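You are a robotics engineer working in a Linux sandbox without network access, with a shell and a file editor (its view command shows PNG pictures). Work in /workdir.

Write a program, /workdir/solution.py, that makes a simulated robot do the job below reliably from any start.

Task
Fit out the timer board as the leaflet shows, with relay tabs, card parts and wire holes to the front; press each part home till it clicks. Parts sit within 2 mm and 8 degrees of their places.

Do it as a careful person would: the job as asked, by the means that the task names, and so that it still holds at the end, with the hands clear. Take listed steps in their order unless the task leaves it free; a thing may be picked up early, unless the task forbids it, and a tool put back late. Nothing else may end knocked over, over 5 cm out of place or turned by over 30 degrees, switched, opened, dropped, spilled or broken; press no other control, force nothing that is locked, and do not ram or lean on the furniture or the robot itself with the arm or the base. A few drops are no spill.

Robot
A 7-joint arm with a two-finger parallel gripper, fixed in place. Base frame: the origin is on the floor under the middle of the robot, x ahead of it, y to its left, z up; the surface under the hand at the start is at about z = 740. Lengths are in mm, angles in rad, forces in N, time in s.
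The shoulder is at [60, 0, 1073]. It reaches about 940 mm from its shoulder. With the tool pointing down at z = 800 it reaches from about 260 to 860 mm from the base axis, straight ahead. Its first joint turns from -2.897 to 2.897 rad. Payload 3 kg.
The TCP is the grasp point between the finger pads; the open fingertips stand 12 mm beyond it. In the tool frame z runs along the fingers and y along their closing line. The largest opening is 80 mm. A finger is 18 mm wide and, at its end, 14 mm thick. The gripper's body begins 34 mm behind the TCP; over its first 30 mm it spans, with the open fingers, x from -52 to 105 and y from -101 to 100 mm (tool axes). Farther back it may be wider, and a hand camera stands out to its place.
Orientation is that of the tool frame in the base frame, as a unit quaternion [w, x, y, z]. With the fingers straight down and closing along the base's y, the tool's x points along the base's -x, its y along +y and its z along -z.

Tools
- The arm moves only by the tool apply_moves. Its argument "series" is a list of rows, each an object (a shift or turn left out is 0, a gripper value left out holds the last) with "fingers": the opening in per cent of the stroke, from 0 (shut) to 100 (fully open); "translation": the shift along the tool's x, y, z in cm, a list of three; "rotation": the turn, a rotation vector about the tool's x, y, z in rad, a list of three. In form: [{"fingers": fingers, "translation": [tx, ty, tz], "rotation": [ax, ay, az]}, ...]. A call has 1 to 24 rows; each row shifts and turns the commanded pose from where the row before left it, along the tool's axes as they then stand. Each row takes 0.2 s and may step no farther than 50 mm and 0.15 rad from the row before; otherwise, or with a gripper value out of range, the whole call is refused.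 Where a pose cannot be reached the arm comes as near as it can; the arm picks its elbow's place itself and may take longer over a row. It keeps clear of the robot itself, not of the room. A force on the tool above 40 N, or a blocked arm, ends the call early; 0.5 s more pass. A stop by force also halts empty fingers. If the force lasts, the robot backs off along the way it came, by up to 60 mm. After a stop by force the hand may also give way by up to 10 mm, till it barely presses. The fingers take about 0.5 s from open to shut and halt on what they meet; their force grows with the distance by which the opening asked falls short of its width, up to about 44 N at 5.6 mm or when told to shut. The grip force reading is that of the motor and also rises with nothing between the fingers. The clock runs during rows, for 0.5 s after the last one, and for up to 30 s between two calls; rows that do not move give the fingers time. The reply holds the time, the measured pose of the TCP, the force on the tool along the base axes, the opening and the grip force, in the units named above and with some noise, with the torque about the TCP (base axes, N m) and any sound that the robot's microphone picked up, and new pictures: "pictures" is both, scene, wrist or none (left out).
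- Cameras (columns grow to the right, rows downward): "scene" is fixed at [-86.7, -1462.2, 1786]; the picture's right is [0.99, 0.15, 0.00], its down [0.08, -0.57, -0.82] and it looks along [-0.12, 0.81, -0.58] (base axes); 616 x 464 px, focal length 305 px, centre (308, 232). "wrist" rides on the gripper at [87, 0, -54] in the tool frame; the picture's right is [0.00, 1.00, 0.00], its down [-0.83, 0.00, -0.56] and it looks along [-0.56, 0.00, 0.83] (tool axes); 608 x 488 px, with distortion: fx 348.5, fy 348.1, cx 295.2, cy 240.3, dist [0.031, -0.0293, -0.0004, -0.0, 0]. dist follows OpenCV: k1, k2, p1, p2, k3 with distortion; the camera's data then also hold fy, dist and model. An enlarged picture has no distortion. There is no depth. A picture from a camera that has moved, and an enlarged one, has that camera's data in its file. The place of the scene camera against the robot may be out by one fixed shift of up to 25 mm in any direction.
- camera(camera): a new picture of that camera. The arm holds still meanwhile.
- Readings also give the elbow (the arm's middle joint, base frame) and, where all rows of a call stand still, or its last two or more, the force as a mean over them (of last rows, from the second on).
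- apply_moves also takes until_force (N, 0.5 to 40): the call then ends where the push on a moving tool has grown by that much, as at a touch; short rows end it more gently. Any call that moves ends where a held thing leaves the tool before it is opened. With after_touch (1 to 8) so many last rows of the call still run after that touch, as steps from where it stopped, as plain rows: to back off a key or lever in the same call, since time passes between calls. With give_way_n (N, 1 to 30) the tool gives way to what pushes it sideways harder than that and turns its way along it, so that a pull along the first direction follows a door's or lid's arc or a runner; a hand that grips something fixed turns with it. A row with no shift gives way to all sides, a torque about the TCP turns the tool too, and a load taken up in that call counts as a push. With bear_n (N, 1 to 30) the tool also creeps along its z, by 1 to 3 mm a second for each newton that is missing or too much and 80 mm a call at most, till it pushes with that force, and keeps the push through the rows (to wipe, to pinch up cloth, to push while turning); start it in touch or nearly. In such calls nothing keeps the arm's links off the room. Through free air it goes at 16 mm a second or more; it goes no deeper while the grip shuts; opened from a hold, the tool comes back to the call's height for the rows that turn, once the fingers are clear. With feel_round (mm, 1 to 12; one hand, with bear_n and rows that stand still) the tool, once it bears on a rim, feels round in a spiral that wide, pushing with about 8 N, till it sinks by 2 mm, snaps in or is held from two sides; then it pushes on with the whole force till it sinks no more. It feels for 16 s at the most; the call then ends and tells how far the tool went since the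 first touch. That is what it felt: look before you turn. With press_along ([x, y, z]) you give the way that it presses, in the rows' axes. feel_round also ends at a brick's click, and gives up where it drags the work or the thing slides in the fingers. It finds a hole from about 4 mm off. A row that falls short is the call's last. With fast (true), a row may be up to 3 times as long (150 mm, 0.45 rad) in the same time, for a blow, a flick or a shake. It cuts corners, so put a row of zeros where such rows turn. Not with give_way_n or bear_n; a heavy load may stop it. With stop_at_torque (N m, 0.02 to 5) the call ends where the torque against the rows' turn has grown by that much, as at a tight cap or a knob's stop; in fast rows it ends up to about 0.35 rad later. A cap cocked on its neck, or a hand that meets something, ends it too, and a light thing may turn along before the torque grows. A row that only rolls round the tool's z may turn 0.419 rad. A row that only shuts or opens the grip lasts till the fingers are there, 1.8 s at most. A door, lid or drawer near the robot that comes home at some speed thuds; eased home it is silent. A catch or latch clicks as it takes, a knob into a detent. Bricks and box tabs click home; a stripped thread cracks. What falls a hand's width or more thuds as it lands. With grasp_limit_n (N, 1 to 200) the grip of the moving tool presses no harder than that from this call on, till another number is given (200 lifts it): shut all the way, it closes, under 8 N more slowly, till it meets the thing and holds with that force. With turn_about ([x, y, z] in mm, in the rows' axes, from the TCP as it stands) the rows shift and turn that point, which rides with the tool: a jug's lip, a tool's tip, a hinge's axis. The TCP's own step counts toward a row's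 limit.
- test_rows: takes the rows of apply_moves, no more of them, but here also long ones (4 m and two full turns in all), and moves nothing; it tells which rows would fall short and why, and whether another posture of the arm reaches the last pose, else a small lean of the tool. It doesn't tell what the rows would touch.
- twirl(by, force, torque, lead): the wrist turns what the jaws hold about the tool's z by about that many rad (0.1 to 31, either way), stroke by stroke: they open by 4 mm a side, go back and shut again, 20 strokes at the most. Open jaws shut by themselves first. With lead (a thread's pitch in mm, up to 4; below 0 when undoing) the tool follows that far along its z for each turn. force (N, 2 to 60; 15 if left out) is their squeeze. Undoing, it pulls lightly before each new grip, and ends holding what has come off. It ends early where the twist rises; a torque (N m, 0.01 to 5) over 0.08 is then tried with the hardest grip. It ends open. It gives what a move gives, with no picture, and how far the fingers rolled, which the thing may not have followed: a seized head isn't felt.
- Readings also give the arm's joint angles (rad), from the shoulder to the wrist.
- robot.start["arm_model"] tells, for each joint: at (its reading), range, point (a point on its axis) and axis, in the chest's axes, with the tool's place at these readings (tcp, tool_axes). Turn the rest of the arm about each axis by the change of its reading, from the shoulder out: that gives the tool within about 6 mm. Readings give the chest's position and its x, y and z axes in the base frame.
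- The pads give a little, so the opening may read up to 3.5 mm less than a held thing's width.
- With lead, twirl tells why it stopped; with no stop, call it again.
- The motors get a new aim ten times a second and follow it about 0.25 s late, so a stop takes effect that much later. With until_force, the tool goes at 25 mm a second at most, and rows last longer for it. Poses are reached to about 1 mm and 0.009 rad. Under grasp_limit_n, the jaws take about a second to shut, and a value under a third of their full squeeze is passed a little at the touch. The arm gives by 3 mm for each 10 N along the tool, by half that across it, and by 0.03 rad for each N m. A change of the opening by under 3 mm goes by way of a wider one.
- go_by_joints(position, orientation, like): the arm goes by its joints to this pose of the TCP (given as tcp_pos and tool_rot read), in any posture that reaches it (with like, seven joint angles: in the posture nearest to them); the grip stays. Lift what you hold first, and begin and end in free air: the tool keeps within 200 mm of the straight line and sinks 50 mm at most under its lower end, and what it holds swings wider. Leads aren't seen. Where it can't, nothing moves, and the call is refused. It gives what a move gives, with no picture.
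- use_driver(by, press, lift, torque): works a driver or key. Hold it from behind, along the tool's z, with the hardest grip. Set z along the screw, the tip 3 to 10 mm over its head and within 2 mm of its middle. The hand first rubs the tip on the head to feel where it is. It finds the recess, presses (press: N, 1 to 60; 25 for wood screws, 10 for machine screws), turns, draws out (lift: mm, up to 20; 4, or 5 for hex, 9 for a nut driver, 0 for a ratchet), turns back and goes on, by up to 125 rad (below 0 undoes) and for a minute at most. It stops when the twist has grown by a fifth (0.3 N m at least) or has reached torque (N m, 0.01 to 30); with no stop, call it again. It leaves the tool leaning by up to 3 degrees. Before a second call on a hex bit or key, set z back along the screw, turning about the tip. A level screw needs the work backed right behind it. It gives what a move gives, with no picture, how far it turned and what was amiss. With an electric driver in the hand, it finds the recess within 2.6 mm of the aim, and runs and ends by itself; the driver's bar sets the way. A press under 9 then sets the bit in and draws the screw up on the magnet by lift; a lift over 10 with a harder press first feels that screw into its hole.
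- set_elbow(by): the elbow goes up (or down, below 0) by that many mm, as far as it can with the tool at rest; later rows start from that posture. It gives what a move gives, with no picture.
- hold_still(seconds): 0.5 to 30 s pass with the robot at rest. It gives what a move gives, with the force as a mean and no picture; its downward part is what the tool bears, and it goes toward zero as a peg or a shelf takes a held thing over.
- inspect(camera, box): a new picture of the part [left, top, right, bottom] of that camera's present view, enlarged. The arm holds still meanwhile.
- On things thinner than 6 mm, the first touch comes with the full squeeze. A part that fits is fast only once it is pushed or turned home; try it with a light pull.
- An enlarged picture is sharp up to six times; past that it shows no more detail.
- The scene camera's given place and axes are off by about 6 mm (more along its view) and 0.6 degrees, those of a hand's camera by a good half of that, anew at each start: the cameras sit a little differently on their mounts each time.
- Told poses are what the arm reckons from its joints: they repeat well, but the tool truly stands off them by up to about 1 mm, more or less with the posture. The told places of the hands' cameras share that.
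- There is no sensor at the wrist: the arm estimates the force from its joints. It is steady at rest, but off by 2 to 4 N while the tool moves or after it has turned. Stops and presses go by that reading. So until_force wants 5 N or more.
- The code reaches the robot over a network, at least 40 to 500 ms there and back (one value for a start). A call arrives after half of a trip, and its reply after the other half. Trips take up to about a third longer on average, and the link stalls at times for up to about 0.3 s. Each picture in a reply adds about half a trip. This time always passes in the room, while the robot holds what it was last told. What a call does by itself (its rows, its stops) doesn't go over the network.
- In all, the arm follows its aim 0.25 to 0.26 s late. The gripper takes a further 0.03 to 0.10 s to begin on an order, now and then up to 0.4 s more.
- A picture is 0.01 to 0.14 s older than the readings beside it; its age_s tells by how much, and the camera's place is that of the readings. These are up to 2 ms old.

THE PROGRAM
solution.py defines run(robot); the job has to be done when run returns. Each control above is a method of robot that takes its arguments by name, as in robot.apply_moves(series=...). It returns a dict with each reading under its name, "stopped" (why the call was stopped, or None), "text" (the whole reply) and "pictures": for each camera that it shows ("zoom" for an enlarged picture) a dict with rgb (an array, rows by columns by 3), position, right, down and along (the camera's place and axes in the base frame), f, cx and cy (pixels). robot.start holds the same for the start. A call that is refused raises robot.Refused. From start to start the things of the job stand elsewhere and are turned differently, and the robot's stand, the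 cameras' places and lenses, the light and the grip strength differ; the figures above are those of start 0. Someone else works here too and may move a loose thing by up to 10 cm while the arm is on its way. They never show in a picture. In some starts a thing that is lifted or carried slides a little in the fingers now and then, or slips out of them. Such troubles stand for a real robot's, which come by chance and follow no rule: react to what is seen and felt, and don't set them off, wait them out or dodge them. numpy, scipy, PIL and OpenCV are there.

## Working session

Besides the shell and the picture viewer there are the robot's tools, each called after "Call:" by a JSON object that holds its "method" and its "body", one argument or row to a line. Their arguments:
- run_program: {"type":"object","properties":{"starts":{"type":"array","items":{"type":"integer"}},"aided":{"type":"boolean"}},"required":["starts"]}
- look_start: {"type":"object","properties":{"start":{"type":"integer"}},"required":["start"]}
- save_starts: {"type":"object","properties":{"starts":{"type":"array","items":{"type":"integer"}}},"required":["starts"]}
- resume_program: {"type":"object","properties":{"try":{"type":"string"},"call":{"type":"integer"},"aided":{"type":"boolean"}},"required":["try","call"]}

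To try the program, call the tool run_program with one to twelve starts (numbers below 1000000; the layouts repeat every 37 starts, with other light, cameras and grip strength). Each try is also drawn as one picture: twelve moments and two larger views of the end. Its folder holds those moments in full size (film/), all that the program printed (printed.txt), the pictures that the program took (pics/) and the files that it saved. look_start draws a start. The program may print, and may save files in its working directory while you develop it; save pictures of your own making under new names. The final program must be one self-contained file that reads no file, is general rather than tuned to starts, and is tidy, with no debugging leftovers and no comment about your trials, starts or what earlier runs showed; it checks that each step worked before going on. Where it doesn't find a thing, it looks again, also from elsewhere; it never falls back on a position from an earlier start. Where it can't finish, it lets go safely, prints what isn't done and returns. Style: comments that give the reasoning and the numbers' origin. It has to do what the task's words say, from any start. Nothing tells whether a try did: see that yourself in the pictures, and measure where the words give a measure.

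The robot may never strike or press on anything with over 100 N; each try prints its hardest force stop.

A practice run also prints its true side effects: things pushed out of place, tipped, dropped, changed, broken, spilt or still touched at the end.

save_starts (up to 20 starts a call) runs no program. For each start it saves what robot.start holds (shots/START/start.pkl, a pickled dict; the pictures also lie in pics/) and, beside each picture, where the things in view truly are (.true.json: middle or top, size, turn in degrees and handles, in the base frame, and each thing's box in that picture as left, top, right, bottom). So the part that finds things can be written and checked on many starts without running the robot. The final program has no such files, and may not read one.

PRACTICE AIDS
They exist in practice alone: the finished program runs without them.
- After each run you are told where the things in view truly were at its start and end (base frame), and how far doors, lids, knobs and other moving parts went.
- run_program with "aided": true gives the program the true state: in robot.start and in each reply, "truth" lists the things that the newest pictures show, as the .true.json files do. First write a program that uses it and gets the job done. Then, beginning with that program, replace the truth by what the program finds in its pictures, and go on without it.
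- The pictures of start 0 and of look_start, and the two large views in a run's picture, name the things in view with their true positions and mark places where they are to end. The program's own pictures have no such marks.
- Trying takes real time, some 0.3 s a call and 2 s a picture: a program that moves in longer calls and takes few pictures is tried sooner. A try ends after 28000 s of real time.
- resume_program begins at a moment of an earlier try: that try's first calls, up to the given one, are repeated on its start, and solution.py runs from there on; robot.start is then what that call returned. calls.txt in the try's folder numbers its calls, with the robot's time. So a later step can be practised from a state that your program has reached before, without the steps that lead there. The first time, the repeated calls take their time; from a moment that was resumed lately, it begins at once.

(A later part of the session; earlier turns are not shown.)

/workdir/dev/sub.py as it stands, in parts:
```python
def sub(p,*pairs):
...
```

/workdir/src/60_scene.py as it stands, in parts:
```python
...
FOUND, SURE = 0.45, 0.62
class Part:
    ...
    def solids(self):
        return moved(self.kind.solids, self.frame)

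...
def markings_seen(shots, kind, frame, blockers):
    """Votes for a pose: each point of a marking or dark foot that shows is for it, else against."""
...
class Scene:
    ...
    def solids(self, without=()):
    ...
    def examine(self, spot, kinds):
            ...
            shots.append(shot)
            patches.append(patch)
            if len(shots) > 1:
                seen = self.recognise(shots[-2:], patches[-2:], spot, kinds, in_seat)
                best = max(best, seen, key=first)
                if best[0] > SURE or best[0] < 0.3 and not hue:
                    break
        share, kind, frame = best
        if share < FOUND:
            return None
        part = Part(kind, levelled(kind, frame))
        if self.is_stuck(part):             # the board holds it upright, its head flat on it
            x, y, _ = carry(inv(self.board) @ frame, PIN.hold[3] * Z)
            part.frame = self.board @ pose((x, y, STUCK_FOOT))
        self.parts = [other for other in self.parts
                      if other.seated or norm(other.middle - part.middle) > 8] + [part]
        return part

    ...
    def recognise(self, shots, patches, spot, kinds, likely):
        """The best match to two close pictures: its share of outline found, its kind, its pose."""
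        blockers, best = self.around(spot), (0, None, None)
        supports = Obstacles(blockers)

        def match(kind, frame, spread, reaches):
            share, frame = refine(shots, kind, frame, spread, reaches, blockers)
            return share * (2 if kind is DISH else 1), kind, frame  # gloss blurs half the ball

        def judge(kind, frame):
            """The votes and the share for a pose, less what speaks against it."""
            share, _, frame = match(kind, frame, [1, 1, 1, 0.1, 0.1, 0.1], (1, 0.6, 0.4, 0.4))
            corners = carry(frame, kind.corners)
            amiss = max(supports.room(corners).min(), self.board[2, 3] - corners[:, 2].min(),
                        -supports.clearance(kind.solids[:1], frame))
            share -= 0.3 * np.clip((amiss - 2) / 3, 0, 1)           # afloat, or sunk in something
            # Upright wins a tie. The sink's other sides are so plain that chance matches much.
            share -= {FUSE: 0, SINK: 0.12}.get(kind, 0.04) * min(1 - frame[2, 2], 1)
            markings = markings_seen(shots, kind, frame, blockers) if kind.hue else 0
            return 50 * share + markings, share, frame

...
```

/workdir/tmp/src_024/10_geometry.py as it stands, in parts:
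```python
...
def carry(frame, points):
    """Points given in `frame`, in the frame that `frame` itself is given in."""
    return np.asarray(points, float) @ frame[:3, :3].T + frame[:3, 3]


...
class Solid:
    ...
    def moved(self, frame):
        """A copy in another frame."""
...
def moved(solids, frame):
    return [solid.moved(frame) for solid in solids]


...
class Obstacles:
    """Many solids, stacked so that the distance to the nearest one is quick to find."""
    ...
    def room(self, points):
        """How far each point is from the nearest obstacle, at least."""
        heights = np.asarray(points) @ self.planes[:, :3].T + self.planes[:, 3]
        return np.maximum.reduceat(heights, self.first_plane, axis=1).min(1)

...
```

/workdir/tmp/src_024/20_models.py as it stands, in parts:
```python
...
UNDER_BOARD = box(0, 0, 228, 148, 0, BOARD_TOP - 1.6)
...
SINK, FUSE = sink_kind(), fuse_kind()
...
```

```bash
cd /workdir && cp -r src tmp/src_026 && cat > /tmp/e.py <<'EOF'
exec(open('/workdir/dev/sub.py').read())
sub('60_scene.py',
("""        if share < FOUND:
            return None
        part = Part""","""        if share < FOUND + 0.1 * (kind is FUSE):    # empty clips match half of its plain outline
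            return None
        part = Part"""),
("""        supports = Obstacles(blockers)

""","""        supports = Obstacles(blockers)
        taken = Obstacles([UNDER_BOARD.moved(self.board)]
                          + [part.solids[0] for part in self.parts if part.seated])

"""),
("""            markings = markings_seen(shots, kind, frame, blockers) if kind.hue else 0
""","""            if taken.room([carry(frame, kind.solids[0].corners).mean(0)]) < 0:
                share = 0               # where the board or a fitted part is, nothing else can be
            markings = markings_seen(shots, kind, frame, blockers) if kind.hue else 0
"""))
EOF
python3 /tmp/e.py && ./build && awk 'length>100' src/*.py | wc -l; cat src/30_vision.py src/40_arm.py src/50_bench.py
```

```text
0


# ---------------------------------------------------------------------------------------------
# Pictures, and fitting the models' outlines to them
# ---------------------------------------------------------------------------------------------
# Each colour's lead over the others, as weights of red, green and blue. Divided by the
# brightness it is the same on lit and shaded faces, and near zero on anything grey.
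# "lime" sets the terminal blocks off from the board's bluer green as well.
HUES = {"green": (-1, 1.4, -0.4), "lime": (1.4, 1.3, -2.7), "blue": (-1, 0, 1),
        "yellow": (0.4, 0.6, -1), "orange": (1, -0.3, -0.7), "red": (1, -0.6, -0.4),
        "purple": (0.45, -1.5, 1.05)}
# The parts' places on the colour wheel in degrees, with the camera's colour cast taken out.
# The nearest two, and lime and the board's green (146), are 20 apart.
HUE_ANGLES = {"red": 1, "orange": 22, "yellow": 45, "lime": 126, "blue": 220, "purple": 261}


def tone_of(rgb, tone):
    """How strongly colours show a tone; a clear edge is a step of 0.2 or more."""
    if tone.startswith("not "):
        return -tone_of(rgb, tone[4:])
    bright = rgb.mean(-1)
    if tone in HUES:
        return rgb @ np.float32(HUES[tone]) / (bright + 25) / 2
    return np.log(bright + 25) * (-1 if tone == "dark" else 1)


class Camera:
    """What calibration adds to the told data of the wrist camera, and its colour cast."""

    def __init__(self):
        self.mount, self.lens, self.gains = np.eye(4), 1.0, np.ones(3, np.float32)


class Shot:
    """One undistorted wrist picture. `frame` is the camera's pose: x right, y down, z ahead."""

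    def __init__(self, picture, camera, tool, gap):
        self.camera, self.tool, self.gap = camera, tool, gap
        self.raw, self.told_f = picture["rgb"], picture["f"]
        self.centre = np.array([picture["cx"], picture["cy"]])
        if "dist" in picture:
            lens = np.array([[self.told_f, 0, self.centre[0]],
                             [0, picture["fy"], self.centre[1]], [0, 0, 1]])
            square = lens.copy()
            square[1, 1] = self.told_f
            maps = cv2.initUndistortRectifyMap(lens, np.array(picture["dist"], float), None,
                                               square, self.raw.shape[1::-1], cv2.CV_32FC1)
            self.raw = cv2.remap(self.raw, *maps, cv2.INTER_LINEAR, borderMode=cv2.BORDER_REPLICATE)
        axes = np.stack([picture["right"], picture["down"], picture["along"]], 1)
        self.told = pose(picture["position"], Rotation.from_matrix(axes).as_matrix())
        self.size = np.array(self.raw.shape[1::-1])

    @property
    def rgb(self):
        return cv2.GaussianBlur(self.raw.astype(np.float32), (0, 0), 0.6) * self.camera.gains

    @property
    def frame(self):
        return self.told @ self.camera.mount

    @property
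    def eye(self):
        return self.frame[:3, 3]

    @property
    def f(self):
        return self.told_f * self.camera.lens

    def project(self, points):
        seen = carry(inv(self.frame), points)
        return seen[..., :2] / np.maximum(seen[..., 2:], 5.0) * self.f + self.centre

    def rays(self, pixels):
        flat = (np.asarray(pixels, float) - self.centre) / self.f
        return np.concatenate([flat, np.ones_like(flat[..., :1])], -1) @ self.frame[:3, :3].T

    def on_level(self, pixels, z):
        rays = self.rays(pixels)
        return self.eye + rays * ((z - self.eye[2]) / rays[..., 2:])

    def inside(self, pixels, margin=0):
        return np.all((pixels >= margin) & (pixels <= self.size - 1 - margin), -1)

    def scale(self, point):
        """Pixels per mm at a point."""
        return self.f / max(carry(inv(self.frame), point)[2], 5.0)

    def fingers(self):
        return moved(finger_solids(round(self.gap, 1), 0.6), self.tool)

    def cover(self, solids, grow=0):
        """The mask of the pixels that solids cover, grown by some pixels."""
        mask = np.zeros(self.raw.shape[:2], np.uint8)
        for solid in solids:
            hull = cv2.convexHull(np.int32(self.project(solid.corners).clip(-3e4, 3e4) * 8))
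            cv2.fillConvexPoly(mask, hull, 1, shift=3)
        if grow:
            disc = cv2.getStructuringElement(cv2.MORPH_ELLIPSE, (2 * grow + 1,) * 2)
            mask = cv2.dilate(mask, disc)
        return mask > 0


def colour_mask(shot, hue):
    """The pixels nearer to a hue than half way to the next, and neither grey nor black."""
    angle, saturation, value = cv2.split(cv2.cvtColor(shot.rgb / 255, cv2.COLOR_RGB2HSV))
    off = abs((angle - HUE_ANGLES[hue] + 180) % 360 - 180)
    return (off < 10.5) & (saturation > 0.27) & (value > 0.08)


def colour_patches(shot, hue, hidden):
    """The patches of a part's colour outside a mask, each as an array of its pixels."""
    mask = np.uint8(colour_mask(shot, hue) & ~hidden)
    mask = cv2.morphologyEx(mask, cv2.MORPH_OPEN, np.ones((3, 3)))
    mask = cv2.morphologyEx(mask, cv2.MORPH_CLOSE, np.ones((5, 5)))
    count, labels = cv2.connectedComponents(mask)
    rows, columns = np.nonzero(labels)
    pixels, labels = np.c_[columns, rows], labels[rows, columns]
    return [pixels[labels == label] for label in range(1, count)]


def outline_points(shot, solids, blockers, spacing=5):
    """Points on the visible outlines of solids: places, outward picture normals and tones."""
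    eye, points, normals, owners = shot.eye, [], [], []
    for number, solid in enumerate(solids):
        if solid.tone is None:
            continue
        if solid.facing is not None and angle_between(solid.facing, eye - solid.corners[0]) > 1.35:
            continue                    # seen from behind, or nearly edge on
        flat = shot.project(solid.corners)
        if np.any(flat.max(0) < 0) or np.any(flat.min(0) > shot.size):
            continue
        hull = cv2.convexHull(np.float32(flat), returnPoints=False)[:, 0]
        sides = flat[np.roll(hull, -1)] - flat[hull]
        lengths = norm(sides, axis=1) + 1e-9
        ends = np.cumsum(lengths)
        count = int(np.clip(ends[-1] / spacing, 8, 400))
        along = (np.arange(count) + 0.5) * ends[-1] / count
        side = np.searchsorted(ends, along)
        left = ((ends[side] - along) / lengths[side])[:, None]
        points.append(solid.corners[hull[side]] * left
                      + solid.corners[np.roll(hull, -1)[side]] * (1 - left))
        normals.append(sides[side, ::-1] * (1, -1) / lengths[side, None])
        owners += [number] * count
    if not points:
        return np.zeros((0, 3)), np.zeros((0, 2)), np.array([], str)
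    points, normals, owners = np.vstack(points), np.vstack(normals), np.array(owners)
    tones = np.array([str(solid.tone) for solid in solids])[owners]
    pixels = shot.project(points)
    keep = shot.inside(pixels, 3)
    # Look just past each point: something nearer hides it, and its like behind it leaves no edge.
    beside = points + 0.25 * normals @ shot.frame[:3, :2].T
    nearer = 1 - 0.8 / norm(points - eye, axis=1)
    for number, solid in enumerate(list(solids) + list(blockers)):
        if solid.opaque:
            flat = shot.project(solid.corners)
            within = np.all((pixels > flat.min(0) - 4) & (pixels < flat.max(0) + 4), 1)
            test = np.flatnonzero(keep & (owners != number) & within)
            entry = solid.entry(eye, beside[test])
            alike = (tones[test] == solid.tone) & (solid.tone != "any")
            keep[test] = (entry > nearer[test]) & ~(alike & np.isfinite(entry))
    return points[keep], normals[keep], tones[keep]


def find_edges(shot, rgb, points, normals, tones, reach):
    """Search `reach` pixels along each normal for the edge: its offset and clearness (0 to 1)."""
    steps = np.arange(-np.ceil(reach) - 2, np.ceil(reach) + 2.1, 0.5)
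    spots = np.float32(shot.project(points)[:, None] + normals[:, None] * steps[:, None])
    profile = cv2.remap(rgb, spots[..., 0], spots[..., 1], cv2.INTER_LINEAR,
                        borderMode=cv2.BORDER_REPLICATE)
    drop = np.zeros((len(points), len(steps) - 6))
    for tone in set(tones):
        level = tone_of(profile[tones == tone], tone)
        fall = level[:, :-6] - level[:, 6:]
        drop[tones == tone] = abs(fall) if tone == "any" else fall
    # The tone picks the edge, but the plain colour slope places it: that one isn't biased.
    slope = norm(profile[:, 2:-4] - profile[:, 4:-2], axis=2)
    clear = np.clip((drop - 0.03) / 0.17, 0, 1)
    offsets = steps[3:-3]
    peak = np.zeros_like(slope, bool)
    peak[:, 1:-1] = (slope[:, 1:-1] >= slope[:, :-2]) & (slope[:, 1:-1] > slope[:, 2:])
    merit = peak * np.sqrt(drop.clip(0)) * clear * np.exp(-0.5 * (offsets / reach) ** 2)
    best = merit.argmax(1).clip(1, len(offsets) - 2)
    rows = np.arange(len(points))
    before, here, after = (slope[rows, best + k] for k in (-1, 0, 1))
    fine = 0.25 * (after - before) / np.maximum(2 * here - before - after, 1e-3)
    return offsets[best] + fine.clip(-0.25, 0.25), clear[rows, best] * (merit[rows, best] > 0)


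def fit(shots, solids, place, spread, reaches, blockers=(), start=None):
    """Fit a model's outlines to pictures. Returns the parameters and the share of outline found.

    place(parameters, shot) gives the model's pose; `spread` holds each parameter's expected size,
    and `reaches` how far (mm) edges are looked for in each round. The last round only scores.
    Shade and glare wipe out some edges, so a right pose finds 0.6 to 0.9; chance finds about 0.3.
    """
    spread = np.asarray(spread, float)
    values = np.zeros(len(spread)) if start is None else np.array(start, float)
    pictures = [shot.rgb for shot in shots]
    hiding = [shot.fingers() + list(blockers) for shot in shots]
    for round_number, reach in enumerate(reaches):
        found, hits, total = [], 0.0, 0
        for shot, rgb, hidden_by in zip(shots, pictures, hiding):
            frame = place(values, shot)
            points, normals, tones = outline_points(shot, moved(solids, frame), hidden_by)
            if len(points) < 4:
                continue
            pixels = max(reach * shot.scale(points.mean(0)), 1.2)
            offsets, clear = find_edges(shot, rgb, points, normals, tones, pixels)
            targets = shot.project(points) + normals * offsets[:, None]
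            found.append((shot, carry(inv(frame), points), normals, targets, clear, pixels))
            hits, total = hits + np.sum(clear * (abs(offsets) < pixels)), total + len(points)
        if not found or round_number == len(reaches) - 1:
            return values, hits / max(total, 20)

        def misses(trial):
            """Softened, so that a wrongly picked edge counts little; the spreads as a prior."""
            parts = [trial / spread]
            for shot, points, normals, targets, clear, pixels in found:
                seen = shot.project(carry(place(trial, shot), points))
                miss = np.sum((seen - targets) * normals, 1) / (0.4 * pixels)
                parts.append(0.7 * clear * np.sign(miss) * np.sqrt(np.log1p(miss ** 2)))
            return np.concatenate(parts)

        values = least_squares(misses, values, x_scale=spread, method="lm", xtol=1e-3, ftol=1e-4,
                               max_nfev=8 * (len(values) + 1)).x


def level_view(shot, image, grid, z):
    """An image of a shot as a map of the level z. `grid` is (frame, xs, ys): its cells' places."""
    frame, xs, ys = grid
    points = carry(frame, np.stack(np.broadcast_arrays(xs[None], ys[:, None], z), -1))
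    pixels = np.float32(shot.project(points))
    return cv2.remap(image, pixels[..., 0], pixels[..., 1], cv2.INTER_LINEAR)


def match_outlines(shots, masks, levels, grid, headings):
    """Search a whole map for a flat-lying thing by the directions of its edges.

    `levels` maps heights to the thing's outlines there, and `masks` tell which pixels of each
    shot count. Returns the best place's score and pose; a perfect match scores about 1.
    """
    frame, xs, ys = grid
    cell, fields = xs[1] - xs[0], {}
    for z in levels:
        field, weight = 0, 0
        for shot, mask in zip(shots, masks):
            light = tone_of(shot.rgb, "light")
            finer = shot.scale(carry(frame, (xs.mean(), ys.mean(), z))) * cell
            if finer > 1.5:
                light = cv2.GaussianBlur(light, (0, 0), 0.4 * finer)
            light = level_view(shot, light, grid, z)
            valid = cv2.erode(level_view(shot, np.float32(mask), grid, z), np.ones((3, 3))) > 0.99
            slope = cv2.Sobel(light, -1, 1, 0) + 1j * cv2.Sobel(light, -1, 0, 1)
            # Squaring doubles the angle, so it doesn't matter which side of an edge is brighter.
            field = field + valid * slope ** 2 / (abs(slope) ** 2 + 0.06)
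            weight = weight + valid
        field = field / np.maximum(weight, 1)
        fields[z] = cv2.GaussianBlur(np.float32(np.dstack([field.real, field.imag])), (0, 0), 1.0)
    radius = int(max(norm(o, axis=1).max() for group in levels.values() for o in group) / cell) + 2
    best, best_heading = np.full((len(ys), len(xs)), -1.0), np.zeros((len(ys), len(xs)))
    for heading in headings:
        score, length = 0, 0
        for z, outlines in levels.items():
            pattern = np.zeros((2 * radius + 1, 2 * radius + 1), complex)
            for outline in outlines:
                ring = outline[cv2.convexHull(np.float32(outline), returnPoints=False)[:, 0]]
                ring = (ring @ (1, 1j)) * np.exp(1j * heading) / cell
                for a, b in zip(ring, np.roll(ring, -1)):
                    pieces = int(abs(b - a)) + 1
                    spots = (a + (b - a) * (np.arange(pieces) + 0.5) / pieces
                             + (radius + 0.5) * (1 + 1j))
                    np.add.at(pattern, (spots.imag.astype(int), spots.real.astype(int)),
                              -(b - a) ** 2 / abs(b - a) / pieces)
                    length += abs(b - a)
            for layer, part in enumerate((pattern.real, pattern.imag)):
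                score = score + cv2.filter2D(fields[z][..., layer], -1, np.float32(part),
                                             borderType=cv2.BORDER_CONSTANT)
        better = score / length > best
        best[better], best_heading[better] = (score / length)[better], heading
    row, column = np.unravel_index(best.argmax(), best.shape)
    place = pose((xs[column], ys[row], 0), turn(best_heading[row, column] * Z))
    return best[row, column], frame @ place


def grid_around(frame, width, depth, cell):
    return (frame, np.arange(-width / 2, width / 2 + cell, cell),
            np.arange(-depth / 2, depth / 2 + cell, cell))


def flat_outlines(solids):
    """The top outlines of a model's marked pieces, by height (to the nearest 2 mm or so)."""
    levels = {}
    for solid in solids:
        if solid.tone and (solid.facing is None or solid.facing[2] > 0.9):
            top = solid.corners[:, 2].max()
            z = next((z for z in levels if abs(z - top) < 2), top)
< truncated lines 298-335 >
    """The steepest way up along the pads' faces: on it, open fingers pass what is between them."""
    up = Z - tool[2, 1] * tool[:3, 1]
    return up / norm(up)


class Arm:
    """Moves the tool to poses in the base frame and keeps the latest readings."""

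    def __init__(self, robot):
        self.robot, self.camera = robot, Camera()
        self.model = robot.start["arm_model"]
        self.chest = np.array(robot.start["chest position"])
        self.range = np.array(self.model["range"])
        self.offset, self.sounds, self.opening = np.zeros(3), "", OPEN
        self.take(robot.start)
        self.aim = self.tool

    def take(self, reply):
        """Note a reply. The tool's pose is kept consistent with the told place of the camera."""
        if "tcp_pos" in reply:
            self.reply, self.gap = reply, reply["finger_gap"]
            w, *vector = reply["tool_rot"]
            self.told = pose(reply["tcp_pos"], Rotation.from_quat([*vector, w]).as_matrix())
        self.sounds += str(reply.get("heard") or "")
        pictures = reply.get("pictures") or {}
        picture = pictures.get("zoom") or pictures.get("wrist")
        if picture:
            self.shot = Shot(picture, self.camera, None, self.gap)
            self.shot.tool = self.shot.told @ inv(CAMERA_ON_TOOL)
            self.offset = self.shot.tool[:3, 3] - self.told[:3, 3]
            self.told[:3, :3] = self.shot.tool[:3, :3]
        return reply

    @property
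    def tool(self):
        return shifted(self.told, self.offset)

    # -- kinematics

    def forward(self, joints):
        """The tool's pose at some joint angles, and each joint's axis and a point on it."""
        frame, axes, points = pose(self.chest), [], []
        angles = joints - self.model["at"]
        for axis, point, angle in zip(self.model["axis"], self.model["point"], angles):
            axes.append(frame[:3, :3] @ axis)
            points.append(carry(frame, point))
            frame = frame @ turned_about(point, angle * np.array(axis))
        tool = frame @ pose(self.model["tcp"], np.transpose(self.model["tool_axes"]))
        return tool, np.array(axes), np.array(points)

    def posture(self, tool):
        """Joint angles for a pose with the elbow up and clear of all limits, or None."""
        direction = np.arctan2(tool[1, 3], tool[0, 3])
        joints = np.array([direction, 0.4, 0, 2.0, 0, 0.7, direction - heading_and_lean(tool)[0]])
        low, high = self.range.T + np.array([[0.06], [-0.06]])
        low[3] = 0.62                   # a straighter elbow is too near the end of the arm's reach
        weights, ease = np.array([1, 1, 1, 300, 300, 300]), np.array([1, 1, 0.5, 1, 1, 1, 1])
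        for _ in range(25):
            joints = joints.clip(low, high)
            now, axes, points = self.forward(joints)
            miss = weights * np.r_[tool[:3, 3] - now[:3, 3], turn_vector(tool @ inv(now))]
            if norm(miss) < 1:
                return joints if abs(joints[2]) < 1.0 else None
            jacobian = weights[:, None] * np.c_[np.cross(axes, now[:3, 3] - points), axes].T * ease
            step = jacobian.T @ np.linalg.solve(jacobian @ jacobian.T + 100 * np.eye(6), miss)
            joints = joints + step * ease / max(1, abs(step).max() / 0.4)
        return None

    def strain(self, joints):
        """0 in an easy posture; it grows near joint limits and with a stretched elbow or wrist."""
        margins = np.minimum(joints - self.range[:, 0], self.range[:, 1] - joints)
        return (2.5 * np.sum((0.4 - margins).clip(0)) + 2.5 * max(0.95 - joints[3], 0)
                + max(0.3 - joints[5], 0))

    def forearm(self, joints):
        """Points in the forearm and the wrist's side housing; both lie within 62 mm of these."""
        _, axes, points = self.forward(joints)
        return [points[5] + (points[3] - points[5]) * along + axes[5] * aside
                for along in (0, 0.25, 0.5) for aside in (-70, 0, 70)]

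    # -- motion

    def follow(self, path, opening=None, rest=0, picture=False, **options):
        """Send a list of poses as rows. Returns why the motion stopped early, or None."""
        if opening is not None:
            self.opening = float(np.clip(opening, 0, OPEN))
        path = list(path) + [path[-1] if len(path) else self.aim] * rest
        while path:
            batch, path, rows = path[:24], path[24:], []    # a call takes 24 rows at most
            for before, after in zip([self.aim] + batch, batch):
                step = inv(before) @ after
                rows.append({"translation": (step[:3, 3] / 10).tolist(),
                             "rotation": turn_vector(step).tolist(),
                             "fingers": self.opening / OPEN * 100})
            pictures = "wrist" if picture and not path else "none"
            reply = self.take(self.robot.apply_moves(series=rows, pictures=pictures, **options))
            stopped = reply["stopped"] or (OUT_OF_REACH if OUT_OF_REACH in reply["text"] else None)
            self.aim = self.tool if stopped else batch[-1]
            if stopped:
                return stopped
        return None

    @staticmethod
    def line(start, end, step=45.0):
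        """Poses from start to end, the last joint turning the way that its range allows.

        The steps leave room under a row's limits of 50 mm and 0.15 rad.
        """
        (heading, lean), (end_heading, end_lean) = heading_and_lean(start), heading_and_lean(end)
        shift, spin, tilt = end[:3, 3] - start[:3, 3], end_heading - heading, end_lean - lean
        count = int(max(norm(shift) / step, np.hypot(spin, norm(tilt)) / 0.125)) + 1
        return [pose(start[:3, 3] + shift * s,
                     turn(lean + tilt * s) @ tool_rotation(heading + spin * s))
                for s in np.arange(1, count + 1) / count]

    def go(self, *targets, step=45.0, rest=1, **options):
        """Move freely through some poses; anything that stops the arm on the way is trouble."""
        # Joint friction leaves the tool about 0.5 mm off its aim: meet the reading half way.
        drift = self.tool @ inv(self.aim)
        self.aim = pose((self.aim[:3, 3] + self.tool[:3, 3]) / 2,
                        turn(turn_vector(drift) / 2) @ self.aim[:3, :3])
        path = []
        for target in targets:
            path += self.line(path[-1] if path else self.aim, target, step)
        stopped = self.follow(path, rest=rest, **options)
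        if stopped == OUT_OF_REACH:
            self.unwind()
        if stopped:
            raise Trouble(f"the arm stopped on its way ({stopped})")

    def unwind(self):
        """Rise and regain the usual posture: past a stretched wrist the forearm may roll over."""
        self.shift(max(BENCH_Z + 300 - self.aim[2, 3], 0) * Z)
        direction = np.arctan2(self.aim[1, 3], self.aim[0, 3])
        home = pose(turn(direction * Z) @ (420, 0, BENCH_Z + 380), tool_rotation(direction))
        *vector, w = Rotation.from_matrix(home[:3, :3]).as_quat().tolist()
        self.take(self.robot.go_by_joints(position=home[:3, 3].tolist(), orientation=[w, *vector],
                                          like=self.posture(home).tolist()))
        self.aim = self.tool

    def shift(self, by, step=45.0, **options):
        """Move by a vector from the present aim. Returns why it stopped early, or None."""
        count = int(norm(by) / step) + 1
        path = [shifted(self.aim, np.array(by) * k / count) for k in range(1, count + 1)]
        return self.follow(path, **options)

    def settle(self, target):
        """Go a short way to a pose. The joints stick and slip, so a miss is halved at a time."""
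        for gain in (1, 0.5, 0.5, 0.5):
            miss, twist = target[:3, 3] - self.tool[:3, 3], turn_vector(target @ inv(self.tool))
            if norm(miss) < 0.45 and norm(twist) < 0.008:
                return
            twist = twist * (0.7 if norm(twist) > 0.006 else 0)
            miss = miss * (gain if norm(miss) > 2 else 0.5)
            self.follow(self.line(self.aim, nudged(self.aim, np.r_[miss, twist])))

    # -- pictures

    def look(self):
        self.take(self.robot.camera(camera="wrist"))
        return self.shot

    def zoom(self, point, span):
        """A picture about `span` mm high round a point, enlarged up to the useful six times."""
        seen = carry(inv(self.tool @ CAMERA_ON_TOOL @ self.camera.mount), point)
        lens = self.robot.start["pictures"]["wrist"]
        size = np.array(lens["rgb"].shape[1::-1])
        half = size / 2 * np.clip(span * lens["f"] / seen[2] / size[1], 1 / 6, 0.95)
        pixel = seen[:2] / seen[2] * lens["f"] + (lens["cx"], lens["cy"])
        middle = np.clip(pixel, half, size - half)
        corners = [int(v) for v in (*(middle - half), *(middle + half))]
        self.take(self.robot.inspect(camera="wrist", box=corners))
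        return self.shot


def viewing_pose(point, heading, pitch, distance):
    """The tool pose that has a point in the middle of the picture, at a distance."""
    rotation = tool_rotation(heading, pitch)
    return pose(point - rotation @ carry(CAMERA_ON_TOOL, distance * Z), rotation)


# ---------------------------------------------------------------------------------------------
# Finding the board, calibrating the camera on it, and finding the leaflet
# ---------------------------------------------------------------------------------------------
def match_board(shot, centre, size, cell, headings):
    """Search a square of the bench for the board's outlines, among the edges near to green."""
    green = np.uint8(tone_of(shot.rgb, "green") > 0.1)
    near_green = cv2.dilate(green, np.ones((int(14 * shot.scale(centre)) + 3,) * 2)) > 0
    mask = near_green & ~shot.cover(shot.fingers(), 8)
    grid = grid_around(pose(centre), size, size, cell)
    return match_outlines([shot], [mask], flat_outlines(BOARD), grid, headings)


def find_board(arm):
    """Look from where the hand is, then further and further to both sides."""
    start = np.arctan2(arm.tool[1, 3], arm.tool[0, 3])
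    for side in (None, 0.5, -0.5, 1.0, -1.0, 0.0, 1.5, -1.5):
        if side is not None:
            now = np.arctan2(arm.tool[1, 3], arm.tool[0, 3])
            arc = np.linspace(now, np.clip(start + side, -1.9, 1.9), 4)[1:]
            arm.go(*[pose(turn(a * Z) @ (480, 0, BENCH_Z + 330), tool_rotation(a, 0.15))
                     for a in arc], picture=True)
        centre = arm.shot.on_level(arm.shot.centre, BENCH_Z) * (1, 1, 0) + BENCH_Z * Z
        facing = np.arctan2(centre[1], centre[0]) - np.pi / 2
        headings = facing + np.radians(np.arange(-90, 91, 3))
        score, board = match_board(arm.shot, centre, 900, 2.5, headings)
        if score > 0.27:                # from this far its edges are faint; chance stays under 0.2
            return board
    raise Trouble("the board is nowhere to be seen")


def calibrate(camera, shots, board):
    """Find the camera's true mount and lens, and the board's pose, from several views of it."""
    marks = corners_of([solid for solid in BOARD if solid.tone])
    sightings = []
    for shot in shots:
        # Each view is first matched by itself, as the told camera is several mm off.
        score, rough = match_board(shot, board[:3, 3], 360, 2.0,
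                                   heading_of(board) + np.radians(np.arange(-4, 4.1, 2)))
        values, share = fit([shot], BOARD, lambda v, _: nudged(rough, v),
                            [5, 5, 10, 0.01, 0.01, 0.03], (4, 3, 2, 1, 1))
        if score > 0.2 and share > 0.4:
            pixels = shot.project(carry(nudged(rough, values), marks))
            seen = shot.inside(pixels)
            sightings.append((shot, marks[seen], pixels[seen]))
    if len(sightings) < 5:
        raise Trouble("too few clear views of the board to calibrate the camera")

    def place(values, _=None):
        camera.mount, camera.lens = nudged(np.eye(4), values), 1 + values[6]
        return nudged(board, np.r_[values[7:10], 0, 0, values[10]])

    def misses(values):
        frame = place(values)
        return np.concatenate([(shot.project(carry(frame, points)) - pixels).ravel()
                               for shot, points, pixels in sightings])

    # The mount's shift and turn (the description gives their size), the lens, the board's pose.
    spread = np.array([6, 6, 6, 0.01, 0.01, 0.01, 0.005, 20, 20, 10, 0.05])
    values = least_squares(misses, np.zeros(11), x_scale=spread, loss="soft_l1").x
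    values, share = fit([shot for shot, _, _ in sightings], BOARD, place, spread,
                        (2, 1, 0.7, 0.5, 0.7), start=values)
    if share < 0.5:
        raise Trouble("the board's outlines don't fit the pictures")
    return place(values)


def measure_colour_cast(camera, shots, board):
    """The bench between the board and its neighbours is plain grey."""
    spots = carry(board, [(x, y, 0) for x in (-160, 155) for y in range(-90, 60, 6)])
    colours = []
    for shot in shots:
        pixels = shot.project(spots)
        columns, rows = np.int32(pixels[shot.inside(pixels, 2)]).T
        colours.append(shot.raw[rows, columns] + 1.0)
    colours = np.vstack(colours)
    camera.gains = np.float32(np.median(colours.mean(1, keepdims=True) / colours, 0))


def find_leaflet(shots, board):
    """The leaflet's pose: a coarse search for its bright foot and side edges, then a fit."""
    rim = [(x, 0, 1.5) for x in range(-195, 200, 15)]
    inward = [(0, 5, 7)] * len(rim)
    for side in (-1, 1):
        rim += [(210 * side, 190 * s, 265 * s) for s in np.linspace(0.03, 0.5, 8)]
        inward += [(-6 * side, 0, 0)] * 8
    rim, inward = np.array(rim, float), np.array(inward, float)
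    offsets = np.array([(x, y, 0) for x in range(-200, 201, 5) for y in range(90, 240, 4)])
    lights = [cv2.GaussianBlur(tone_of(shot.rgb, "light"), (0, 0), 1.5) for shot in shots]
    in_front = moved(BOARD + FIXTURES, board)
    counts = [np.float32(~shot.cover(shot.fingers() + in_front, 3)) for shot in shots]
    best = (-np.inf, None)
    for heading in np.radians(np.arange(-16, 17, 2)):
        facing, score = turn(heading * Z), 0
        for shot, light, count in zip(shots, lights, counts):
            pixels = [np.float32(shot.project(carry(board, offsets[:, None] + points @ facing.T)))
                      for points in (rim + inward, rim - inward * (1, 1, 0))]
            inner, outer, inner_counts, outer_counts = (
                cv2.remap(image, p[..., 0], p[..., 1], cv2.INTER_LINEAR)
                for image in (light, count) for p in pixels)
            score = score + np.sum((inner - outer).clip(-0.2, 0.2) * inner_counts * outer_counts, 1)
        best = max(best, (score.max(), board @ pose(offsets[score.argmax()], facing)), key=first)

    def place(values, _=None):
        return nudged(best[1], np.r_[values[:2], 0, 0, 0, values[2]])

    return place(fit(shots, [LEAFLET], place, [10, 10, 0.05], (7, 5, 3, 3))[0])
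```

```bash
cd /workdir && ./build final && cp -r src tmp/src_027 && wc -l solution.py && grep -n -E "open\(|pickle|truth|import os" solution.py
```

```text
2140 solution.py
```

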